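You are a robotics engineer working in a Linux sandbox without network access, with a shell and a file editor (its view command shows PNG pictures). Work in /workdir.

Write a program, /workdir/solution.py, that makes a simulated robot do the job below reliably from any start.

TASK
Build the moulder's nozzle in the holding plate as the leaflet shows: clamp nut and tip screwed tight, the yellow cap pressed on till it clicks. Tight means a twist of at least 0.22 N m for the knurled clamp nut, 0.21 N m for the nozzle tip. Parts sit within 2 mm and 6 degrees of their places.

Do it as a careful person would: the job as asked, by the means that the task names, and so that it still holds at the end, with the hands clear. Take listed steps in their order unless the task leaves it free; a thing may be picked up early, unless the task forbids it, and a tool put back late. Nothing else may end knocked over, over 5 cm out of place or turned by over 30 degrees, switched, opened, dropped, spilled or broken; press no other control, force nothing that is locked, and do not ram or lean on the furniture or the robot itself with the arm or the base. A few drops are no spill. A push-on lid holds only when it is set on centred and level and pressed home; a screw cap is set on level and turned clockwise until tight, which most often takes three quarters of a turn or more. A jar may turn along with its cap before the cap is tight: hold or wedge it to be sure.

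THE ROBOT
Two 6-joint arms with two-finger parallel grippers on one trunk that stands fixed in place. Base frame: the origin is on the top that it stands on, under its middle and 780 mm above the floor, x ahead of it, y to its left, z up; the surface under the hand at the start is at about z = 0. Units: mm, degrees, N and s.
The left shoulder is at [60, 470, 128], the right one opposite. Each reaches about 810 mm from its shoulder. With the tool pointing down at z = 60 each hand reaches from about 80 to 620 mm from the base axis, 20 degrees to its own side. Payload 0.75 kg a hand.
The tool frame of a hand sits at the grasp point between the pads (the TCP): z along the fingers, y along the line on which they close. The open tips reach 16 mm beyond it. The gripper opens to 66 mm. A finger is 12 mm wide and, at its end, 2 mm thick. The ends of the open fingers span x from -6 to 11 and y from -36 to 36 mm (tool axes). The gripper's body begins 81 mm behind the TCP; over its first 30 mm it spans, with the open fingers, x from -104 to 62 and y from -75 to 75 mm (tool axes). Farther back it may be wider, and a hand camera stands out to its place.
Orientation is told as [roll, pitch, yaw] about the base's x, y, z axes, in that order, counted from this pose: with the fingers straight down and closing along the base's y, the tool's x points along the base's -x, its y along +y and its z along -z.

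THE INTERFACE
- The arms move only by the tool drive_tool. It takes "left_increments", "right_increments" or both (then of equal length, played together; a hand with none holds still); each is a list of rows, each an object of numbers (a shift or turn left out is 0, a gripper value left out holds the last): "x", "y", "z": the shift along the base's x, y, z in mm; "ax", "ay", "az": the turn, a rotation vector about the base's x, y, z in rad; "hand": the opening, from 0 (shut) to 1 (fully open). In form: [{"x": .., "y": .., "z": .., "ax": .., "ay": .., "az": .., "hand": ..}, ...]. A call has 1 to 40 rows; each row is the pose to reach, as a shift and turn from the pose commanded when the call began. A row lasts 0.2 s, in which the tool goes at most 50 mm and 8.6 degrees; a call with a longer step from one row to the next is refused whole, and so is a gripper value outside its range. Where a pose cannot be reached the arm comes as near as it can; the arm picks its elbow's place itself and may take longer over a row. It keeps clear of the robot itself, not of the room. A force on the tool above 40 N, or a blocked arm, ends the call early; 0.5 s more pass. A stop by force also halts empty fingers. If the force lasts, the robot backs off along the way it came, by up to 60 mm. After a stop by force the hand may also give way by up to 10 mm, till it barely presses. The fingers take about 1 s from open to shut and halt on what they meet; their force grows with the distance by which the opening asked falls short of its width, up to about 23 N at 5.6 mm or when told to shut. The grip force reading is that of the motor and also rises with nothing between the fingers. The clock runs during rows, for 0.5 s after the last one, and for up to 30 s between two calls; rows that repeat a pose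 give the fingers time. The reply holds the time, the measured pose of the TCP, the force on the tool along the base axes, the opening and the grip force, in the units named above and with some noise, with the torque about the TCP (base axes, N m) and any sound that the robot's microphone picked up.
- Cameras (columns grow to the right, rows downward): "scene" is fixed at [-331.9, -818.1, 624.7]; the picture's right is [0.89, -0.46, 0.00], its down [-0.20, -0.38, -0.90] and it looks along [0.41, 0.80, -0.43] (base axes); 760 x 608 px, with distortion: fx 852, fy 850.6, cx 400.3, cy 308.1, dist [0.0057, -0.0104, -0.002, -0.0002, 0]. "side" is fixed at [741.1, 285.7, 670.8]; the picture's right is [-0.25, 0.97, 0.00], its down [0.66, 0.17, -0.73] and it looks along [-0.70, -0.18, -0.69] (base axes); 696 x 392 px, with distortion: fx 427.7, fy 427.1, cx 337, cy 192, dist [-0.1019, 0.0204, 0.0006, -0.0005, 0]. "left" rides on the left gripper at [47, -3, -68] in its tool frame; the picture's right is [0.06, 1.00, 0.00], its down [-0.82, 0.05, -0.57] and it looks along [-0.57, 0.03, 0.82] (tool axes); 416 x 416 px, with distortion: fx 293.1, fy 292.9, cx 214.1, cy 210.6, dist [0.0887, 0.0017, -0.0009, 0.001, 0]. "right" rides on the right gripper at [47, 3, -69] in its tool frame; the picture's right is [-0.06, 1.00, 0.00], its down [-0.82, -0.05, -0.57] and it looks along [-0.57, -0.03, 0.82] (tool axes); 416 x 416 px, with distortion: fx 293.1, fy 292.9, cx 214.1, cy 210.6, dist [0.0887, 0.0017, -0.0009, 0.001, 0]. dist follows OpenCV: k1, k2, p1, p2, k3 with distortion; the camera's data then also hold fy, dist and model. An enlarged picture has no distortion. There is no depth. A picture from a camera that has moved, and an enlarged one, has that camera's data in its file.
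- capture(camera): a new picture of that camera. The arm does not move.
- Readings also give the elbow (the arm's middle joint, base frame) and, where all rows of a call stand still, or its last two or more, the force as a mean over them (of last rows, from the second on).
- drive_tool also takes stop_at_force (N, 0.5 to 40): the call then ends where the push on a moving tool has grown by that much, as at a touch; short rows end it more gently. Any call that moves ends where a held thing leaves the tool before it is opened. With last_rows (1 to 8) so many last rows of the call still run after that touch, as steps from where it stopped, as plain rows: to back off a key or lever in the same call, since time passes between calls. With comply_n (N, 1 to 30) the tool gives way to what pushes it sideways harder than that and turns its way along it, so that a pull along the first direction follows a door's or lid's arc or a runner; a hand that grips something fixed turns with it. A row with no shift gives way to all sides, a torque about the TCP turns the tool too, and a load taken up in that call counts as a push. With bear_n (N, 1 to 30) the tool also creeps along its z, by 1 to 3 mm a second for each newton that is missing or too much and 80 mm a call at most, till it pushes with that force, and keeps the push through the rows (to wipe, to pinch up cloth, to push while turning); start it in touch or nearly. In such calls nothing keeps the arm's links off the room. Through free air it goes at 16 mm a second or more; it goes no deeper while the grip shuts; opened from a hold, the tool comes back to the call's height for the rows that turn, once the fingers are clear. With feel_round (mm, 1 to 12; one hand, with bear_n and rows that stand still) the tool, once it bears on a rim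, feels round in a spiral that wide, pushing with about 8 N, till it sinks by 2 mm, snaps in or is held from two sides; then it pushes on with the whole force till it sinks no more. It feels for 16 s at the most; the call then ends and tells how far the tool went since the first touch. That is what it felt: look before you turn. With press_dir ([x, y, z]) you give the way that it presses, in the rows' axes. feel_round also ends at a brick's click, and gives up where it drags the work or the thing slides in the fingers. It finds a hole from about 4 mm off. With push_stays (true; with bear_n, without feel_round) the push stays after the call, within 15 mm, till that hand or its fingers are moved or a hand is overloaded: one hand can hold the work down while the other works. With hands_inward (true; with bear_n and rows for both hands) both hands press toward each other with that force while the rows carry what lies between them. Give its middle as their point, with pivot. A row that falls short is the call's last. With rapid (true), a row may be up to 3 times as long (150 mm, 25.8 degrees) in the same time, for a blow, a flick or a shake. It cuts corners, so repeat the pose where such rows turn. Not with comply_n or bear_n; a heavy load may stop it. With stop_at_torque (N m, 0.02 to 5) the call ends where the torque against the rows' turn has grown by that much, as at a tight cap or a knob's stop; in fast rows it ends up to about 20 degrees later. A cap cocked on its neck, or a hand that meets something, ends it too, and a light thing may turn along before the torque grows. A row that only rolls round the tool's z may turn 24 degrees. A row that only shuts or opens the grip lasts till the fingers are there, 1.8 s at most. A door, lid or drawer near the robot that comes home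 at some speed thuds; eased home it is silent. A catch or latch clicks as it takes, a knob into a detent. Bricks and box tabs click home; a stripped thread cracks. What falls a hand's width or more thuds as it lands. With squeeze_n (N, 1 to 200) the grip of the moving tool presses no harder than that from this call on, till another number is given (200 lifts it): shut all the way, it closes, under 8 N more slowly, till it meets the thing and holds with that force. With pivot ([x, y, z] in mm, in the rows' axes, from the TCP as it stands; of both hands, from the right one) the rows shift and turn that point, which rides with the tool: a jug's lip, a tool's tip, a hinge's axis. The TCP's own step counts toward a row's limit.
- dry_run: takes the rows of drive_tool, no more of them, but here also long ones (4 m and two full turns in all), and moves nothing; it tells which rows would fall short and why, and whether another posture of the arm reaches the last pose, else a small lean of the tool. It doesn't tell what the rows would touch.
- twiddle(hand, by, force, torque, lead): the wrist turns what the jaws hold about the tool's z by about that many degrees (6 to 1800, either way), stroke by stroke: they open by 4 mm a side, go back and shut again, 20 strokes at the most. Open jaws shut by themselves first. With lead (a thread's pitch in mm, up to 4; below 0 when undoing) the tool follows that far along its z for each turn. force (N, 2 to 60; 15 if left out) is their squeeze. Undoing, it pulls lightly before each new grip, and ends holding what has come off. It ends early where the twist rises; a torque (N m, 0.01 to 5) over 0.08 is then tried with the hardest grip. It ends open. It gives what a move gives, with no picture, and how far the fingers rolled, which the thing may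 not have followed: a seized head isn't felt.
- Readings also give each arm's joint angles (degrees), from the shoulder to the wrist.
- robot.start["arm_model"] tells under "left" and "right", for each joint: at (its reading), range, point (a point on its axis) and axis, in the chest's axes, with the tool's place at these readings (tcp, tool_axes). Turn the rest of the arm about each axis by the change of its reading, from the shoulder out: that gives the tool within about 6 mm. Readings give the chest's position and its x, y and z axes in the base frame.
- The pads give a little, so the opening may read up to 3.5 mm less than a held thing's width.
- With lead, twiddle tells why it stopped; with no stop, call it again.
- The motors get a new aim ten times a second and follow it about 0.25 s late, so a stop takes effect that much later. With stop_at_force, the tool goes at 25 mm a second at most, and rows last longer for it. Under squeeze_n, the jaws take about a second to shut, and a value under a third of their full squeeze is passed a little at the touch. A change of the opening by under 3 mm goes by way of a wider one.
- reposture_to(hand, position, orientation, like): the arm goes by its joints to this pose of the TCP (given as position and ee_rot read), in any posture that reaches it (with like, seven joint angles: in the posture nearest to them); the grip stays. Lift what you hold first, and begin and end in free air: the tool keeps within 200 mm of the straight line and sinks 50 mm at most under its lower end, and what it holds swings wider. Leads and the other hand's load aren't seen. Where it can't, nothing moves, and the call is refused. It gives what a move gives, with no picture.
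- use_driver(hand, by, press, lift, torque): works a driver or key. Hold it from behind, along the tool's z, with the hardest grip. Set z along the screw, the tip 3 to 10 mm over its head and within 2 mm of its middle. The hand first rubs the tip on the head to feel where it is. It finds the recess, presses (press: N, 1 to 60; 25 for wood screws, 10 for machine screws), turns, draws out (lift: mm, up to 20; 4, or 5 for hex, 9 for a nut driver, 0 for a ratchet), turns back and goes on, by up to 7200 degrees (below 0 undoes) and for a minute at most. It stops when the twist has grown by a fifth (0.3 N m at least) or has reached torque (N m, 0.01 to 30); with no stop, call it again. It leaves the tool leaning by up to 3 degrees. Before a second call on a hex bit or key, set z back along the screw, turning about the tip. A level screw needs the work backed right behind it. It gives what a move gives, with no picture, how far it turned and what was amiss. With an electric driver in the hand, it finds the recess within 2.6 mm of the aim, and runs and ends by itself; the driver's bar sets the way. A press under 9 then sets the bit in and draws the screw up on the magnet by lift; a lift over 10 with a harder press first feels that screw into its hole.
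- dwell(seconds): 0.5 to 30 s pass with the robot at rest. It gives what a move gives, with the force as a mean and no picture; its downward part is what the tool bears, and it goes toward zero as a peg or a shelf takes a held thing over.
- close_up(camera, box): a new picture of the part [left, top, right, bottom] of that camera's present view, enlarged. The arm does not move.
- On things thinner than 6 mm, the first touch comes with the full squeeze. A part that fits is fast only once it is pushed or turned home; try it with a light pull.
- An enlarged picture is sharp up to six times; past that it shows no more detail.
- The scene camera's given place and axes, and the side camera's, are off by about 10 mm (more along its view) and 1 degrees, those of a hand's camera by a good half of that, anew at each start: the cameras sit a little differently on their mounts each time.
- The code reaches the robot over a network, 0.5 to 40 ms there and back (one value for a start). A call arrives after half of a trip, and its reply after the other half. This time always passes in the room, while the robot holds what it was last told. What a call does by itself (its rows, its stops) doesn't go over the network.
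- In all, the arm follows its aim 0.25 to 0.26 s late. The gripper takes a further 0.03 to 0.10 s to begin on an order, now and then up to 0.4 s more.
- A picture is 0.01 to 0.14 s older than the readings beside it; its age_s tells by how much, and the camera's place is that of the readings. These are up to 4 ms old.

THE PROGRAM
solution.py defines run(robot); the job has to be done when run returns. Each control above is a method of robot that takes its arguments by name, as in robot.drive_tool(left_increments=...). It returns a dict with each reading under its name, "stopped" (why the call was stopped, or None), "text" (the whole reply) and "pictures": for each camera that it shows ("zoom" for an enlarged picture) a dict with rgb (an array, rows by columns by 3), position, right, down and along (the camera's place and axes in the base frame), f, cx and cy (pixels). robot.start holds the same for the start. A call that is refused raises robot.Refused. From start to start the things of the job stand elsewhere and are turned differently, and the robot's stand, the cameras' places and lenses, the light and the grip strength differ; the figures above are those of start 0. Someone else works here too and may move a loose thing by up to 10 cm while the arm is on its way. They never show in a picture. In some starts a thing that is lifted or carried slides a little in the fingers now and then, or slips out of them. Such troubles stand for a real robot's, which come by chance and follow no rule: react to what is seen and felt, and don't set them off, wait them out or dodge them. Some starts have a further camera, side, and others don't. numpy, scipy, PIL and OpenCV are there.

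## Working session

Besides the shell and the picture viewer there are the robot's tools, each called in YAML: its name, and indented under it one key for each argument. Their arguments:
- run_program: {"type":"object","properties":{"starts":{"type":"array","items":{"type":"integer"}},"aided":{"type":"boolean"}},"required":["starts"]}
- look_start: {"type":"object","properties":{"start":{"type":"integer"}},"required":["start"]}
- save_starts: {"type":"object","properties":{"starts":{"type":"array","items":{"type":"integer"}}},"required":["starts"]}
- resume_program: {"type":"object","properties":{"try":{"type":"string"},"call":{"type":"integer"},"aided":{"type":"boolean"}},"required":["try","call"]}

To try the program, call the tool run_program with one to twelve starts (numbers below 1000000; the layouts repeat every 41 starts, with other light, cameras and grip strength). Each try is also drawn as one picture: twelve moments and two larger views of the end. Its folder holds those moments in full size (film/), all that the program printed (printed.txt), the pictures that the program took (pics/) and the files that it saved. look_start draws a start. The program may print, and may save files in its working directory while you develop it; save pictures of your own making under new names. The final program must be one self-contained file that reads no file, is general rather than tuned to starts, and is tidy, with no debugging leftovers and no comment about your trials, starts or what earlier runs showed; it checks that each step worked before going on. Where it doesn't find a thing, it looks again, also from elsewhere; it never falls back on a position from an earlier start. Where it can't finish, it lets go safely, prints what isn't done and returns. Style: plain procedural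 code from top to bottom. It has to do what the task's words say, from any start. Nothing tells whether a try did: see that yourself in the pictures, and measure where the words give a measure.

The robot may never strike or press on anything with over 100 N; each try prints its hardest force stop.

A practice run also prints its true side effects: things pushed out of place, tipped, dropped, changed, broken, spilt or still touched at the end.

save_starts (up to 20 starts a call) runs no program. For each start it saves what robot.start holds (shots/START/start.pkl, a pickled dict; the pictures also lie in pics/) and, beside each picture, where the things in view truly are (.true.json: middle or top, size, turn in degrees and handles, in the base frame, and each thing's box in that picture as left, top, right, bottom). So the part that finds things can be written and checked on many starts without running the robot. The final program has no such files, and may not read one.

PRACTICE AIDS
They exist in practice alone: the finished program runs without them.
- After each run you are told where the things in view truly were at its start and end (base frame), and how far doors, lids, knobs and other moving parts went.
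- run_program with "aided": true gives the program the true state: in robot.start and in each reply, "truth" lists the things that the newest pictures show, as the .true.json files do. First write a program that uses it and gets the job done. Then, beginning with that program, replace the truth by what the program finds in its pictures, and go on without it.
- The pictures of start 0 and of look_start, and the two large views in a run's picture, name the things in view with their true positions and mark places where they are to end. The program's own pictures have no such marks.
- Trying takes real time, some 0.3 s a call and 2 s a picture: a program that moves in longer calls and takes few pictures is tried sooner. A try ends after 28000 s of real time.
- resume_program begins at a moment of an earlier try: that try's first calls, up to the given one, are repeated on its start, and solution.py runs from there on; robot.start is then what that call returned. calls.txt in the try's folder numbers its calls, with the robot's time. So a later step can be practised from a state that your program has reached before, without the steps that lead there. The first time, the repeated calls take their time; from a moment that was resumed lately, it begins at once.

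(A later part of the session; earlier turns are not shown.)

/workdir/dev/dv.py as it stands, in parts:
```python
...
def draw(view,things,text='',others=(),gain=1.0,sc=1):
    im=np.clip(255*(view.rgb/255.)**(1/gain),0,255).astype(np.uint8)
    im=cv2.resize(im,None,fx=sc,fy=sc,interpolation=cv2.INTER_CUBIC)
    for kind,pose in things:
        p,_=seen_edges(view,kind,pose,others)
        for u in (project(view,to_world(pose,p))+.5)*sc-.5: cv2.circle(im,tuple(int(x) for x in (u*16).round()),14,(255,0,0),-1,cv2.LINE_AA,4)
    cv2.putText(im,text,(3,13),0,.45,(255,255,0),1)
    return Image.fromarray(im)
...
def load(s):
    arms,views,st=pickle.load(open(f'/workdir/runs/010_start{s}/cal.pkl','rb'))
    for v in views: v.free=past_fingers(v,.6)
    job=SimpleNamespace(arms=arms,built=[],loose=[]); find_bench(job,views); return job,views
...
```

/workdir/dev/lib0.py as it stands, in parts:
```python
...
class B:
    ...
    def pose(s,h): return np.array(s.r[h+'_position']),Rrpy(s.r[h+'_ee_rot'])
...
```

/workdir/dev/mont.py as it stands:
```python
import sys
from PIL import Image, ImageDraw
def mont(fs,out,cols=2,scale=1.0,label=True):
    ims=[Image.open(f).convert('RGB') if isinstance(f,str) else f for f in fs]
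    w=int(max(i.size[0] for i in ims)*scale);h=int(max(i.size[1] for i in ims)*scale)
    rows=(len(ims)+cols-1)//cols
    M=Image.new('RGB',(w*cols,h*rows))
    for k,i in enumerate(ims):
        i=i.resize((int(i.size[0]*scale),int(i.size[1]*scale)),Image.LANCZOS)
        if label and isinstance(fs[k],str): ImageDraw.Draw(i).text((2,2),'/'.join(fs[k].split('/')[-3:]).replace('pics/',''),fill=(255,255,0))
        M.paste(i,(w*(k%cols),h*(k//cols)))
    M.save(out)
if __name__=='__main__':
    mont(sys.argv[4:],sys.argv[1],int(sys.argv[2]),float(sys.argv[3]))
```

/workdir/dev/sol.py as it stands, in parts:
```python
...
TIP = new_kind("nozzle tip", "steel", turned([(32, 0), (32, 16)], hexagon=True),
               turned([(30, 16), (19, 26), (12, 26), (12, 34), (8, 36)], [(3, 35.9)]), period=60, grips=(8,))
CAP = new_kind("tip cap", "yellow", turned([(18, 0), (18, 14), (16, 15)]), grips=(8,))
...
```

```bash
cd /workdir && cat dev/h.py dev/t_f1.py dev/build.py dev/p1.py
```

```text
import pickle, time, os, sys, glob, traceback
sys.path.insert(0,'/workdir/dev')
np.set_printoptions(precision=2,suppress=True,linewidth=200)
class Counted:
    def __init__(s,robot,n=0): s.r=robot; s.n=n; s.start=robot.start; s.Refused=robot.Refused; s.t=robot.start.get('t',0)
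    def __getattr__(s,name):
        f=getattr(s.r,name)
        def call(**k):
            out=f(**k); s.n+=1; s.t=out.get('t',s.t); s.last=out
            if name not in('capture','close_up'):
                with open('replies.txt','a') as g:
                    hs=[h for h in('left','right') if h+'_increments' in k or k.get('hand')==h]
                    print(s.n,s.t,name,{a:(len(b) if a.endswith('ments') else b) for a,b in k.items()},*[(out.get(h+'_position'),out.get(h+'_ee_rot'),out.get(h+'_force'),out.get(h+'_torque'),out.get(h+'_grip_width')) for h in hs],out.get('stopped'),[l for l in out['text'].split('\n') if not l.startswith(('t:','left_','right_','chest','truth','left joints allow','right joints allow'))],file=g)
            return out
        return call
RB=None
def log(*a):
    with open('log.txt','a') as f: print(f'[{RB.n} {RB.t:.0f}s]',*[round(float(x),2) if isinstance(x,(float,np.floating)) else x for x in a],file=f)
def checkpoint(job,name):
    r=job.robot; take_readings(job,r.dwell(seconds=.5)); job.robot=None
    pickle.dump((r.n,r.t,job),open(f'ck_{r.n}.pkl','wb')); job.robot=r; log('CHECKPOINT',name)
def begin(robot):
    global RB
    RB=Counted(robot); return RB
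def restore(robot):
    global RB
    s=os.getcwd().split('start')[-1]
    for f in sorted(glob.glob(f'/workdir/runs/*_start{s}/ck_*.pkl'),reverse=True):
        n,t,job=pickle.load(open(f,'rb'))
        if abs(t-robot.start['t'])<.15:
            RB=job.robot=Counted(robot,n); take_readings(job,robot.start); log('restored',f); return job
    raise Exception('no checkpoint at %s'%robot.start['t'])
def start_no(): return int(os.getcwd().split('start')[-1])
def save_fit(view,things,text='',others=()):
    im=np.clip(255*(view.rgb/255.)**.75,0,255).astype(np.uint8)
    for th in things:
        kind,pose=th.kind,th.pose
        p,_=seen_edges(view,kind,pose,[o for o in list(others)+list(things) if o is not th])
        for u in project(view,to_world(pose,p)): cv2.circle(im,tuple(int(x) for x in (u*16).round()),14,(255,0,0),-1,cv2.LINE_AA,4)
    cv2.putText(im,f'{RB.n} {text}',(3,410),0,.45,(255,255,0),1); os.makedirs('fits',exist_ok=True)
    cv2.imwrite(f'fits/{RB.n:04d}_{len(os.listdir("fits")):03d}.jpg',im[...,::-1])
def true_things():
    import truth
    out=[]
    for t in truth.things(start_no()%41):
        for k in KINDS:
            if k.name==t['name']:
                R=turn(Z*t['yaw']*DEG); out.append((k,(np.array(t['centre'],float)-R@np.array([0,{'heater band':4,'sensor ring':5}.get(k.name,0),k.height/2]),R)))
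    return out
def run(robot):
    robot=begin(robot)
    job=SimpleNamespace(robot=robot,arms=[new_arm(robot.start,s) for s in('left','right')],built=[],loose=[],setbacks=0)
    take_readings(job,robot.start)
    for a in job.arms: a.aim=a.q
    L,R=job.arms; views=survey(job); log(calibrate(job,views),find_bench(job,views),job.mats.pose[0])
    N={ELEMENT.name:4,BAND.name:3}
    ghost=new_thing(new_kind('','',block((30,-330,0),(400,330,128))),(0*Z,np.eye(3))); job.loose=[ghost]
    views+=look_around(job,to_world(job.mats.pose,grid((245,),(-290,-240,-190,-130),(20,)))); job.loose=[]
    for k in (PLATE,BAND,SENSOR,INSULATOR,SEAL,CAP,FILTER,TIP,BODY,NUT,ELEMENT):
        n=N.get(k.name,1); c=spot(job,k,views,n); job.loose+=c[:n]
        log(k.name,*[f'{t.share:.2f} {middle_of(t).round()} {tilt(t.pose)/DEG:.0f};' for t in c])
    extra=[]
    try:
        for t in job.loose:
            if abs(t.pose[1][2,2])<.96 or t.share<.2:
                inspect(job,t); log('inspect',t.kind.name,t.share,middle_of(t),tilt(t.pose)/DEG)
                for v in t.views: save_fit(v,[t],f'{t.share:.2f}')
        if start_no()==7:
            P=to_world(job.mats.pose,np.array([262,-170,90.]))
            for side in ((-1,0,.5),(-.6,-.8,.6),(-.6,.7,.6),(-.1,0,1),(0,-.6,1),(-.15,.5,1)):
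                a=look_at(job,P,np.array(side),230,[]); extra.append(wide_view(job,a))
            P=to_world(job.mats.pose,np.array([300,-300,60.]))
            for side in ((-1,0,.5),(-.6,-.8,.6),(-.6,.7,.6),(-.1,0,1),(0,-.6,1)):
                a=look_at(job,P,np.array(side),230,[]); extra.append(wide_view(job,a))
        if start_no()==13:
            go(job,L,(np.array([250,120,190.]),hand_axes(0)))
            A=turn(X*55*DEG)@hand_axes(np.pi/2); follow(job,[(R,joint_way(R,R.q,readings_for(R,(np.array([250,-110,270.]),A))))])
            for yaw in (45,0,-45,-90,-135,-180):
                follow(job,[(L,joint_way(L,L.q,readings_for(L,(np.array([250,120,190.]),hand_axes(yaw*DEG)))))],opening=66 if yaw>-100 else 25,rest=5)
                v=wide_view(job,R); v.other=tool_pose(L),L.opening; extra.append(v)
    except Exception: log(traceback.format_exc())
    job.robot=None; job.reply=None
    for v in views+extra: v.distances=None
    pickle.dump((job,views,extra),open('job.pkl','wb'))
import glob,sys
src=''.join(open(f).read() for f in sorted(glob.glob('/workdir/src/*.py')))
open('/workdir/dev/sol.py','w').write(src)
if len(sys.argv)>1:
    tail='' if sys.argv[1]=='final' else '\n\n'+open('/workdir/dev/h.py').read()+''.join(open(f).read() for f in sys.argv[1:])
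    open('/workdir/solution.py','w').write(src.rstrip('\n')+'\n'+tail)
from dv import *
job,views=load(3); base=job.mats.pose; fixed=job.fixed
def world(s):
    T=[t for t in truth.things(s) if t['name'] in BYNAME]
    pl=[t for t in T if t['name']==PLATE.name][0]; sh=round(pl['centre'][1]/100)*100
    pose=(np.array([173.,sh,0]),np.eye(3)); job.mats=new_thing(MATS,pose)
    job.fixed=[new_thing(FURNITURE, pose), new_thing(LEAFLET, chain(pose, (219 * X, turn(Y * 29.7 * DEG))))]+fixed[2:]
    job.loose=[]
    for t in T:
        k=BYNAME[t['name']]; th=new_thing(k,true_pose(t)); tl=t.get('tilt',0)*DEG
        if tl>.05:
            c=middle_of(th); hs=[(t['yaw']+90*SG)*DEG] if tl>1.4 else evenly(24)
            if k is BODY and tl<1.4: hs=[{14:-57,17:-62,15:-5,18:-8}[s]*DEG]
            ps=[turned_to(th,turn(np.array([-np.sin(h),np.cos(h),0])*tl)@th.pose[1]) for h in hs]
            th.pose=max(ps,key=lambda p:gaps([job.mats],to_world(p,k.edges[:,:3])).min()+min(0,lowest(k,p)))
        if k is PLATE: plate=th
        else: job.loose.append(th)
    A=plate.pose[1] if plate.pose[1][0,1]>0 else plate.pose[1]@turn(Z*np.pi)
    job.built=[plate]; job.nozzle=(plate.pose[0]+20*Z,A); job.setbacks=0
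    for a in job.arms: a.q=readings_for(a,PARKED[a.side]); a.opening=66; a.holds=None
if __name__=='__main__':
  SG=int(sys.argv[1])
  for s in map(int,sys.argv[2:]):
    world(s); o=[]; t0=time.time()
    for st in STEPS:
        c=[t for t in job.loose if t.kind is st.kind]
        if c:
            th=job.wanted=c[0]; g=choose_grip(job,th,st); job.loose=[t for t in job.loose if t is not th]
            nm=st.kind.name.split()[-1 if 'ring' not in st.kind.name else 0][:3]+(f'@{tilt(th.pose)/DEG:.0f}' if tilt(th.pose)>.05 else '')
            if not g: o.append(nm+':NONE')
            else:
                lean=180-tilt(g.load.pose)/DEG; sd=hasattr(g.way,'hand')
                if lean>10 or sd or g.room<4 or g.cost+g.way.cost>3: o.append(f"{nm}:{g.arm.side[0]}{lean:.0f},r{g.room:.0f}"+(f",set{tilt(g.way.pose)/DEG:.0f}" if sd else ''))
        job.built.append(new_thing(st.kind,seat_pose(job,st.seat)))
    print(s,*o,f'{time.time()-t0:.0f}s',flush=True)
```

```bash
cd /workdir && cat dev/x.py dev/t_e5.py; cat dev/dv.py
```

```text
def travel(job,arm,pose,high=180):
    now=tool_pose(arm); way=[]
    a=(now[0]*[1,1,0]+Z*max(high,now[0][2]),now[1]); b=(pose[0]*[1,1,0]+Z*max(high,pose[0][2]),pose[1])
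    way=straight_way(arm,now,a,25)+joint_way(arm,readings_for(arm,a),readings_for(arm,b))+straight_way(arm,b,pose,25)
    if not follow(job,[(arm,way)]): log('STOP',job.reply['stopped'])
def pick(job,arm,kind,pose,yaw,tipz,squeeze=200,xo=2.8):
    A=hand_axes(yaw); g=(pose[0]+Z*tipz-A@[xo,0,16],A)
    travel(job,arm,shifted(g,Z*(kind.height-tipz+25)))
    v=close_view(job,arm,pose[0]+Z*(kind.height-8),kind.radius+18)
    p,sh=fit(kind,pose,[v],(4,4,1.5,0,0,3)); save_fit(v,[(kind,p)],f'{sh:.2f}'); log(kind.name,'seen',p[0]-pose[0],sh); pose=p
    g=(pose[0]+Z*tipz-A@[xo,0,16],A)
    set_fingers(job,arm,2*kind.radius+20)
    glide(job,arm,g,6); n=RB.n; ok=settle(job,arm,g,Z*14,(1.2,1.3)); log(' settle',ok,RB.n-n,tool_pose(arm)[0]-g[0])
    set_fingers(job,arm,0,squeeze_n=squeeze); log(' grip',arm.opening,job.reply[arm.side+'_finger_force'])
    held=chain(inverse(tool_pose(arm)),pose)
    glide(job,arm,shifted(g,30*Z),8)
    return inhand(job,arm,kind,held)
def inhand(job,arm,kind,held):
    pose=chain(tool_pose(arm),held)
    v=close_view(job,arm,to_world(pose,Z*max(kind.height/2,kind.height-35)),kind.radius+(14 if kind is not BODY else 45))
    p,sh=fit(kind,pose,[v],(1.5,1,1.5,2,4,6),axes=v.tool[1],tolerance=.12); save_fit(v,[(kind,p)],f'{sh:.2f}')
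    new=chain(inverse(v.tool),p); log(' inhand',new[0],new[0]-held[0],turn_between(held[1],new[1])/DEG,sh,arm.opening); VS.append((kind.name,v,p))
    return new
VS=[]
def over(job,arm,held,place,yaw):
    A=hand_axes(yaw); A=swing(A@held[1][:,2],Z)@A
    return (place-A@held[0],A)
def tr(name):
    return [(t['centre'],t.get('tilt'),t['yaw']) for t in RB.last.get('truth',[]) if t['name']==name]
def extra(job): return [l for l in job.reply['text'].split('\n') if not l.startswith(('t:','left','right','chest','truth'))]
def roll(job,arm,by,step=8,sink=0,**k):
    n=int(np.ceil(abs(by)/step)); p=arm_pose(arm,arm.aim)
    return play(job,[(arm,[arm_joints(arm,shifted(p,-Z*sink*(i+1)/n))+np.eye(6)[5]*by*DEG*(i+1)/n for i in range(n)])],**k)
def screw(job,arm,kind,b):
    stop=False; back=np.floor((arm.q[5]/DEG+160)/60)*60
    for s in range(9):
        set_fingers(job,arm,60); roll(job,arm,-back); set_fingers(job,arm,0,squeeze_n=9); log('grip',arm.opening,tool_pose(arm)[0]-b[0]); back=240
        ok=roll(job,arm,240,sink=1.,stop_at_torque=.13); tq=job.reply['left_torque'][2]; e=extra(job)
        v=wide_view(job,arm); log(tq,e,arm.opening,tr(kind.name),tool_pose(arm)[0]-b[0])
        if not ok or tq>.15: break
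    set_fingers(job,arm,0,squeeze_n=200)
    for k in range(12):
        roll(job,arm,2,step=1); tq=job.reply['left_torque'][2]; e=extra(job); v=wide_view(job,arm); log(arm.aim[5]/DEG,arm.q[5]/DEG,tq,arm.opening,e,tr(kind.name),tr('holding plate'),tr('nozzle body'),[t[2] for t in tr('heater band')])
        if tq>.7: break
    roll(job,arm,-4); set_fingers(job,arm,60); glide(job,arm,(tool_pose(arm)[0]*[1,1,0]+[0,0,200],tool_pose(arm)[1]))
def around_views(job,arm,name,pt,rad):
    for yaw,pitch,d in ((-1,-.5,150),(-.3,-.5,150),(-1.7,-.5,150)):
        A=hand_axes(yaw,pitch); cam=A@arm.mount[1]; p=pt-d*(cam@unit(np.array([0,-.35,1])))-A@arm.mount[0]
        follow(job,[(arm,joint_way(arm,arm.q,readings_for(arm,(p,A))))]); v=close_view(job,arm,pt,rad); VS.append((name,v,None)); save_fit(v,[])
def run(robot):
    job=restore(robot); L,R=job.arms; arm=L; b=job.body; T=true_things(); get=lambda k:[p for kk,p in T if kk is k]
    screw(job,arm,NUT,b)
    top=b[0]+[.5,1,0]
    for kind,pose,mouth,tipz,deep in ((SEAL,get(SEAL)[0],128,2.5,16),(TIP,get(TIP)[0],128,4,3),(CAP,get(CAP)[0],154,5,2)):
        y0=0
        if kind is TIP: y0=wrap(heading(pose[1][:,1]),np.pi/3)
        xo=0 if kind is TIP else 2.8
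        if tool_pose(L)[0][1]<200: travel(job,L,(np.array([250,400,200.]),hand_axes(0)))
        held=pick(job,R,kind,pose,y0,tipz); spot=np.array([160,30,0.]); g=over(job,R,held,spot+10*Z,y0); travel(job,R,g,185)
        follow(job,[(R,straight_way(R,g,shifted(g,-10.5*Z),3))],touching=True); pose=chain(tool_pose(R),held); set_fingers(job,R,60); travel(job,R,(np.array([280,-330,200.]),hand_axes(0)))
        held=pick(job,arm,kind,pose,y0,tipz,xo=xo)
        g=over(job,arm,held,top+Z*(mouth+14),-1.); travel(job,arm,g,180)
        held=inhand(job,arm,kind,held)
        g=over(job,arm,held,top+Z*(mouth+3.5),-1.); glide(job,arm,g,4); n=RB.n
        log(' settle',settle(job,arm,g,Z*10,point=held[0]),RB.n-n,to_world(tool_pose(arm),held[0])-top)
        follow(job,[(arm,straight_way(arm,g,shifted(g,-Z*(3.5+deep)),3))],touching=True); log(' down',to_world(tool_pose(arm),held[0])-top,arm.force,extra(job))
        if kind is not SEAL:
            play(job,[(arm,[arm.aim]*8)],bear_n=5); log(' bear',to_world(tool_pose(arm),held[0])-top,arm.force,extra(job))
            v=close_view(job,arm,b[0]+Z*130,40); save_fit(v,[]); log(' ',tr(kind.name)); arm.aim=arm.q
        if kind is TIP: screw(job,arm,TIP,b)
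        if kind is CAP:
            for f in (10,15,20,25):
                play(job,[(arm,[arm.aim]*12)],bear_n=f); log(' bear',f,to_world(tool_pose(arm),held[0])-top,arm.force,extra(job),[k for k in job.reply if not k.startswith(('left','right'))])
                v=close_view(job,arm,b[0]+Z*150,40); save_fit(v,[]); log(' ',tr(kind.name)); arm.aim=arm.q
        set_fingers(job,arm,60); log(' open',extra(job))
        glide(job,arm,(g[0]*[1,1,0]+[0,0,205],tool_pose(arm)[1]),12)
        around_views(job,arm,'stack '+kind.name,b[0]+Z*110,65); log(' ',tr(kind.name))
        pickle.dump(VS,open('vs.pkl','wb'))
    travel(job,L,(np.array([250,400,200.]),hand_axes(0)))
import sys,pickle,time; sys.path.insert(0,'/workdir/dev')
from sol import *
import sol, truth
from mont import mont
from PIL import Image
np.set_printoptions(precision=2,suppress=True,linewidth=170)
BYNAME={k.name:k for k in KINDS}
def draw(view,things,text='',others=(),gain=1.0,sc=1):
    im=np.clip(255*(view.rgb/255.)**(1/gain),0,255).astype(np.uint8)
    im=cv2.resize(im,None,fx=sc,fy=sc,interpolation=cv2.INTER_CUBIC)
    for kind,pose in things:
        p,_=seen_edges(view,kind,pose,others)
        for u in (project(view,to_world(pose,p))+.5)*sc-.5: cv2.circle(im,tuple(int(x) for x in (u*16).round()),14,(255,0,0),-1,cv2.LINE_AA,4)
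    cv2.putText(im,text,(3,13),0,.45,(255,255,0),1)
    return Image.fromarray(im)
def true_pose(t):
    k=BYNAME[t['name']]; R=turn(Z*t['yaw']*DEG); c=np.array(t['centre'],float)
    return c-R@np.array([0,{'heater band':4,'sensor ring':5}.get(k.name,0),k.height/2]),R

def load(s):
    arms,views,st=pickle.load(open(f'/workdir/runs/010_start{s}/cal.pkl','rb'))
    for v in views: v.free=past_fingers(v,.6)
    job=SimpleNamespace(arms=arms,built=[],loose=[]); find_bench(job,views); return job,views
ST=(0,2,3,4,6,14,15,16,18,19,30,36)
def nearest_true(s,th):
    T=[t for t in truth.things(s%41) if t['name'] in BYNAME]
    t=min(T,key=lambda t:length(np.array(t['centre'])-middle_of(th))); return t,length(np.array(t['centre'])-middle_of(th))

def crop(v,th,text,others=(),size=230):
    im=np.array(draw(v,[(th.kind,th.pose)],'',others,1.4,4)); c=(project(v,middle_of(th))+.5)*4; h=max(90,4*1.25*th.kind.size*v.f/length(v.pose[0]-middle_of(th)))
    im=cv2.resize(cv2.getRectSubPix(im,(int(2*h),)*2,tuple(c)),(size,size),interpolation=cv2.INTER_AREA); cv2.putText(im,text,(3,13),0,.42,(255,255,0),1); return Image.fromarray(im)
```

View /workdir/start0/pics/000_scene.png

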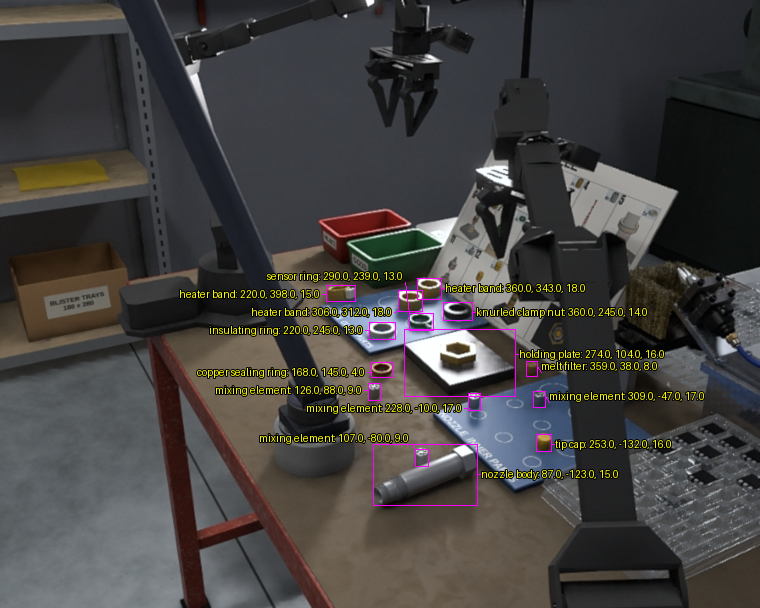

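```bash
cd /workdir && ls runs | tail -30; ls runs/018_start3 runs/018_start3/film; cat runs/018_start3/log.txt | cut -c1-260 | tail -60; cat dev/truth.py dev/mont.py
```

```text
010_start0
010_start14
010_start15
010_start16
010_start18
010_start19
010_start2
010_start3
010_start30
010_start36
010_start4
010_start6
011_start3
012_start3
013_start3
014_start3
015_start3
016_start3
017_start3
018_start3
019_start13
019_start14
019_start16
019_start17
019_start21
019_start23
019_start28
019_start29
019_start34
019_start7
runs/018_start3:
calls.txt
film
film.png
fits
log.txt
pics
printed.txt
replies.txt
solution.py
vs.pkl

runs/018_start3/film:
00_430s.png
01_453s.png
02_509s.png
03_537s.png
04_565s.png
05_598s.png
06_665s.png
07_702s.png
08_745s.png
09_787s.png
10_876s.png
11_896s.png
[399 653s] nozzle tip seen [ 1.5   0.01 -0.35] 0.54
[402 658s]  settle True 1 [ 0.52 -0.5  -0.56]
[403 660s]  grip 30.9 32.9
[405 661s]  inhand [ 1.46  0.57 17.67] [ 0.47  1.69 -1.31] [-0.85 -0.82 -1.84] 0.53 30.9
[407 665s]  inhand [ 1.38  0.38 18.38] [-0.08 -0.19  0.71] [0.95 0.2  0.06] 0.47 30.9
[415 677s]  settle False 7 [  0.09  -0.16 134.43]
[416 678s]  down [ -0.35   0.2  125.69] [  5.4 -10.5  -1.2] []
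[417 680s]  bear [  0.3   -0.15 125.74] [  4.9 -10.1   6.3] []
[418 680s]   [([302.0, 14.0, 162.0], 1, -28.0)]
[421 688s] grip 31.8 [  0.85   0.1  146.01]
[423 694s] 0.05 [] 31.7 [([302.0, 14.0, 161.0], 0, 92.0)] [  0.28   0.37 144.42]
[426 704s] grip 32.1 [  1.16  -0.09 145.81]
[428 711s] 0.02 [] 32.1 [([302.0, 14.0, 160.0], 0, -147.0)] [  0.17   0.76 144.47]
[431 722s] grip 32.0 [  1.11   1.2  146.9 ]
[433 728s] 0.01 [] 32.0 [([302.0, 14.0, 159.0], 0, -28.0)] [ -0.92   0.63 144.09]
[436 738s] grip 32.0 [  0.55   0.67 143.92]
[438 746s] 0.04 [] 31.9 [([302.0, 14.0, 158.0], 0, 93.0)] [  0.19   0.63 141.51]
[441 756s] grip 32.2 [  0.95   0.49 144.19]
[443 762s] 0.04 [] 32.0 [([302.0, 14.0, 157.0], 0, -148.0)] [ -0.21   0.42 141.5 ]
[446 773s] grip 31.8 [  0.67   0.06 142.6 ]
[448 780s] 0.09 [] 31.8 [([302.0, 14.0, 156.0], 0, -27.0)] [  0.58   0.53 141.76]
[451 790s] grip 32.1 [ -0.01  -0.04 141.89]
[453 792s] -0.03 ['stopped in row 5 (left hand): the torque grew by the amount asked; the commanded pose is now the measured one'] 32.6 [([302.0, 13.0, 156.0], 0, -49.0)] [ -0.94  -1.57 139.84]
[456 794s] -95.33 -97.54 0.23 31.9 [] [([303.0, 13.0, 156.0], 0, -50.0)] [([302.0, 14.0, 16.0], 0, -180.0)] [([303.0, 14.0, 84.0], 0, -63.0)] [-178.0, 176.0, -79.0]
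[458 795s] -93.33 -96.07 0.3 31.9 [] [([303.0, 13.0, 156.0], 0, -51.0)] [([302.0, 14.0, 16.0], 0, -180.0)] [([303.0, 14.0, 84.0], 0, -63.0)] [-178.0, 176.0, -79.0]
[460 796s] -91.33 -94.37 0.39 31.9 [] [([303.0, 13.0, 156.0], 0, -53.0)] [([302.0, 14.0, 16.0], 0, -180.0)] [([303.0, 14.0, 84.0], 0, -63.0)] [-178.0, 176.0, -79.0]
[462 796s] -89.33 -92.54 0.42 31.9 [] [([303.0, 13.0, 156.0], 0, -55.0)] [([302.0, 14.0, 16.0], 0, -180.0)] [([303.0, 14.0, 84.0], 0, -63.0)] [-178.0, 176.0, -80.0]
[464 797s] -87.33 -90.93 0.55 31.9 [] [([303.0, 13.0, 156.0], 1, -56.0)] [([302.0, 14.0, 16.0], 0, -180.0)] [([303.0, 13.0, 84.0], 0, -63.0)] [-178.0, 176.0, -80.0]
[466 798s] -85.33 -89.33 0.61 31.9 [] [([303.0, 13.0, 156.0], 1, -58.0)] [([302.0, 14.0, 16.0], 0, -180.0)] [([303.0, 13.0, 84.0], 1, -63.0)] [-178.0, 176.0, -80.0]
[468 799s] -83.33 -87.73 0.7 32.2 [] [([303.0, 13.0, 156.0], 1, -59.0)] [([302.0, 14.0, 16.0], 0, -180.0)] [([303.0, 13.0, 84.0], 1, -63.0)] [-178.0, 176.0, -80.0]
[470 800s] -81.33 -85.87 0.57 32.1 [] [([303.0, 13.0, 156.0], 1, -59.0)] [([302.0, 14.0, 16.0], 0, -180.0)] [([303.0, 13.0, 84.0], 1, -63.0)] [-178.0, 176.0, -80.0]
[472 801s] -79.33 -83.63 0.6 32.3 [] [([303.0, 13.0, 156.0], 1, -60.0)] [([302.0, 14.0, 16.0], 0, -180.0)] [([303.0, 13.0, 84.0], 1, -63.0)] [-178.0, 176.0, -80.0]
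[474 802s] -77.33 -81.47 0.61 32.7 [] [([303.0, 13.0, 156.0], 1, -60.0)] [([302.0, 14.0, 16.0], 0, -180.0)] [([303.0, 13.0, 84.0], 1, -63.0)] [-178.0, 176.0, -80.0]
[476 803s] -75.33 -79.39 0.62 32.7 [] [([304.0, 13.0, 156.0], 1, -60.0)] [([302.0, 14.0, 16.0], 0, -180.0)] [([303.0, 13.0, 84.0], 1, -63.0)] [-178.0, 176.0, -80.0]
[478 804s] -73.33 -77.41 0.58 33.1 [] [([304.0, 13.0, 156.0], 1, -61.0)] [([302.0, 14.0, 16.0], 0, -180.0)] [([303.0, 13.0, 84.0], 1, -63.0)] [-178.0, 176.0, -79.0]
[482 808s]  open []
[489 818s]   [([302.0, 14.0, 156.0], 0, -58.0)]
[492 825s] tip cap seen [ 7.74  9.15 -1.81] 0.66
[495 830s]  settle True 1 [ 0.09 -1.2  -0.63]
[496 831s]  grip 16.8 33.3
[498 833s]  inhand [ 1.11  0.25 20.4 ] [-1.69 -1.32  1.47] [-0.97 -5.43 -0.19] 0.78 16.8
[504 850s] tip cap seen [-0.66  0.86 -4.38] 0.7
[509 859s]  settle True 3 [ 0.07 -0.4   1.33]
[510 860s]  grip 16.7 33.7
[512 862s]  inhand [ 1.68  0.61 22.19] [-0.73  0.31  0.14] [ 0.39 -4.24 -1.42] 0.83 16.6
[514 865s]  inhand [ 1.65  0.81 22.95] [-0.03  0.2   0.77] [ -0.3    0.5  -10.01] 0.71 16.6
[515 867s]  settle True 0 [  0.2    0.55 156.56]
[516 868s]  down [ -1.58   0.17 151.74] [  8.8 -18.5   5.2] []
[517 870s]  bear [ -0.77   0.41 144.24] [  8.8 -15.8   8.9] []
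[518 870s]   [([302.0, 14.0, 173.0], 3, -135.0)]
[519 873s]  bear 10 [  0.23  -0.39 143.07] [  6.1 -11.5  14.1] ['heard: snap'] ['stopped', 'text', 't', 'chest position', 'chest axes', 'heard', 'truth', 'pictures']
[520 873s]   [([302.0, 14.0, 172.0], 2, -135.0)]
[521 876s]  bear 15 [  0.33  -0.61 142.87] [ 4.4 -8.2 18.5] [] ['stopped', 'text', 't', 'chest position', 'chest axes', 'truth', 'pictures']
[522 876s]   [([302.0, 14.0, 172.0], 1, -135.0)]
[523 879s]  bear 20 [  0.61  -1.04 142.62] [ 3.  -4.8 25.4] [] ['stopped', 'text', 't', 'chest position', 'chest axes', 'truth', 'pictures']
[524 879s]   [([302.0, 14.0, 171.0], 1, -135.0)]
[525 882s]  bear 25 [  0.75  -1.03 141.3 ] [ 5.  -5.9 29.6] [] ['stopped', 'text', 't', 'chest position', 'chest axes', 'truth', 'pictures']
[526 882s]   [([302.0, 14.0, 172.0], 1, -133.0)]
[527 883s]  open []
[534 892s]   [([302.0, 14.0, 172.0], 0, -132.0)]
import json,glob,sys
def things(s):
    out=[]
    for f in sorted(glob.glob(f'/workdir/shots/{s}/pics/*.true.json')):
        for t in json.load(open(f))['things']:
            if not any(o['name']==t['name'] and o['centre']==t['centre'] for o in out):
                out.append(t)
    return out
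if __name__=='__main__':
    for s in sys.argv[1:]:
        print('start',s)
        for t in sorted(things(s),key=lambda t:t['name']):
            print('  ',{k:v for k,v in t.items() if k!='box'})
import sys
from PIL import Image, ImageDraw
def mont(fs,out,cols=2,scale=1.0,label=True):
    ims=[Image.open(f).convert('RGB') if isinstance(f,str) else f for f in fs]
    w=int(max(i.size[0] for i in ims)*scale);h=int(max(i.size[1] for i in ims)*scale)
    rows=(len(ims)+cols-1)//cols
    M=Image.new('RGB',(w*cols,h*rows))
    for k,i in enumerate(ims):
        i=i.resize((int(i.size[0]*scale),int(i.size[1]*scale)),Image.LANCZOS)
        if label and isinstance(fs[k],str): ImageDraw.Draw(i).text((2,2),'/'.join(fs[k].split('/')[-3:]).replace('pics/',''),fill=(255,255,0))
        M.paste(i,(w*(k%cols),h*(k//cols)))
    M.save(out)
if __name__=='__main__':
    mont(sys.argv[4:],sys.argv[1],int(sys.argv[2]),float(sys.argv[3]))
```

```bash
cd /workdir && head -32 runs/018_start3/log.txt | cut -c1-200; cd dev && cat > r1.py <<'E'
from dv import *
job,views,extra=pickle.load(open('../runs/019_start16/job.pkl','rb'))
ims=[]
for t in job.loose:
    if t.kind.name in(CAP.name,TIP.name):
        print(t.kind.name,t.pose[1][:,2],t.share)
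        for v in t.views: ims.append(draw(v,[(t.kind,t.pose)],'',(),1.3,1))
mont(ims,'a.png',4,1.0)
E
OMP_NUM_THREADS=1 python3 r1.py
```

```text
[282 431s] restored /workdir/runs/016_start3/ck_282.pkl
[285 438s] grip 44.7 [  0.31   0.99 129.35]
[287 444s] 0.05 [] 43.5 [([302.0, 14.0, 127.0], 0, -32.0)] [  0.82   1.18 123.76]
[290 454s] grip 45.5 [  0.61   1.28 127.77]
[292 460s] 0.03 [] 45.5 [([302.0, 15.0, 126.0], 1, 89.0)] [ -0.28   1.29 125.43]
[295 469s] grip 45.2 [  0.35   0.37 125.94]
[297 476s] 0.08 [] 43.8 [([301.0, 15.0, 125.0], 1, -141.0)] [  1.52   1.18 121.62]
[300 485s] grip 45.5 [  1.32   1.36 124.86]
[302 492s] 0.09 [] 45.5 [([302.0, 14.0, 124.0], 0, -21.0)] [  0.04   1.06 122.26]
[305 501s] grip 45.2 [  0.46   0.46 124.75]
[307 508s] 0.07 [] 43.7 [([301.0, 15.0, 123.0], 1, 111.0)] [  1.72   1.75 119.48]
[310 518s] grip 45.4 [  0.38   0.04 122.98]
[312 525s] 0.1 [] 45.4 [([302.0, 14.0, 122.0], 0, -129.0)] [  1.35   0.67 120.85]
[315 534s] grip 45.3 [  1.25   0.94 122.24]
[317 537s] -0.08 ['stopped in row 5 (left hand): the torque grew by the amount asked; the commanded pose is now the measured one'] 43.3 [([302.0, 13.0, 122.0], 0, -145.0)] [  0.03  -0.1  118.92]
[320 539s] -92.9 -93.89 0.06 43.2 [] [([302.0, 14.0, 122.0], 0, -146.0)] [([302.0, 14.0, 16.0], 0, -180.0)] [([302.0, 14.0, 84.0], 0, -62.0)] [-176.0, 178.0, -78.0]
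[322 540s] -90.9 -92.45 0.22 43.2 [] [([303.0, 14.0, 122.0], 0, -147.0)] [([302.0, 14.0, 16.0], 0, -180.0)] [([302.0, 14.0, 84.0], 0, -63.0)] [-178.0, 176.0, -79.0]
[324 541s] -88.9 -90.31 0.18 43.2 [] [([303.0, 14.0, 122.0], 0, -149.0)] [([302.0, 14.0, 16.0], 0, -180.0)] [([302.0, 14.0, 84.0], 0, -63.0)] [-178.0, 176.0, -79.0]
[326 542s] -86.9 -88.7 0.24 43.2 [] [([302.0, 14.0, 122.0], 0, -151.0)] [([302.0, 14.0, 16.0], 0, -180.0)] [([302.0, 14.0, 84.0], 0, -63.0)] [-178.0, 176.0, -79.0]
[328 543s] -84.9 -86.92 0.25 43.2 [] [([302.0, 14.0, 122.0], 0, -153.0)] [([302.0, 14.0, 16.0], 0, -180.0)] [([302.0, 14.0, 84.0], 0, -63.0)] [-178.0, 176.0, -79.0]
[330 544s] -82.9 -84.96 0.23 43.2 [] [([302.0, 14.0, 122.0], 0, -155.0)] [([302.0, 14.0, 16.0], 0, -180.0)] [([302.0, 14.0, 84.0], 0, -63.0)] [-178.0, 176.0, -79.0]
[332 545s] -80.9 -83.05 0.32 43.2 [] [([302.0, 14.0, 122.0], 0, -157.0)] [([302.0, 14.0, 16.0], 0, -180.0)] [([302.0, 14.0, 84.0], 0, -63.0)] [-178.0, 176.0, -79.0]
[334 546s] -78.9 -81.21 0.33 43.2 [] [([302.0, 14.0, 122.0], 0, -158.0)] [([302.0, 14.0, 16.0], 0, -180.0)] [([302.0, 14.0, 84.0], 0, -63.0)] [-178.0, 176.0, -79.0]
[336 546s] -76.9 -79.62 0.33 43.2 [] [([302.0, 13.0, 122.0], 0, -160.0)] [([302.0, 14.0, 16.0], 0, -180.0)] [([302.0, 14.0, 84.0], 0, -63.0)] [-178.0, 176.0, -79.0]
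[338 547s] -74.9 -77.72 0.37 43.2 [] [([303.0, 13.0, 122.0], 0, -162.0)] [([302.0, 14.0, 16.0], 0, -180.0)] [([302.0, 13.0, 84.0], 0, -63.0)] [-178.0, 176.0, -79.0]
[340 548s] -72.9 -75.91 0.42 43.2 [] [([302.0, 14.0, 122.0], 0, -164.0)] [([302.0, 14.0, 16.0], 0, -180.0)] [([302.0, 14.0, 84.0], 0, -63.0)] [-178.0, 176.0, -79.0]
[342 549s] -70.9 -74.28 0.46 43.2 [] [([302.0, 14.0, 122.0], 0, -165.0)] [([302.0, 14.0, 16.0], 0, -180.0)] [([302.0, 14.0, 84.0], 0, -63.0)] [-178.0, 176.0, -80.0]
[348 560s] copper sealing ring seen [ 4.39  4.05 -1.29] 0.63
[352 567s]  settle True 2 [-0.09  0.91 -0.62]
[353 568s]  grip 27.8 33.0
[355 570s]  inhand [ 3.01 -0.03 17.  ] [-1.79 -1.32 -0.77] [-0.29  0.87  0.72] 0.64 27.8
[361 587s] copper sealing ring seen [ 0.97 -0.16 -0.66] 0.66
tip cap [ 1.    0.05 -0.01] 0.46770394434695284
nozzle tip [ 0.32 -0.    0.95] 0.5147402864531265
```

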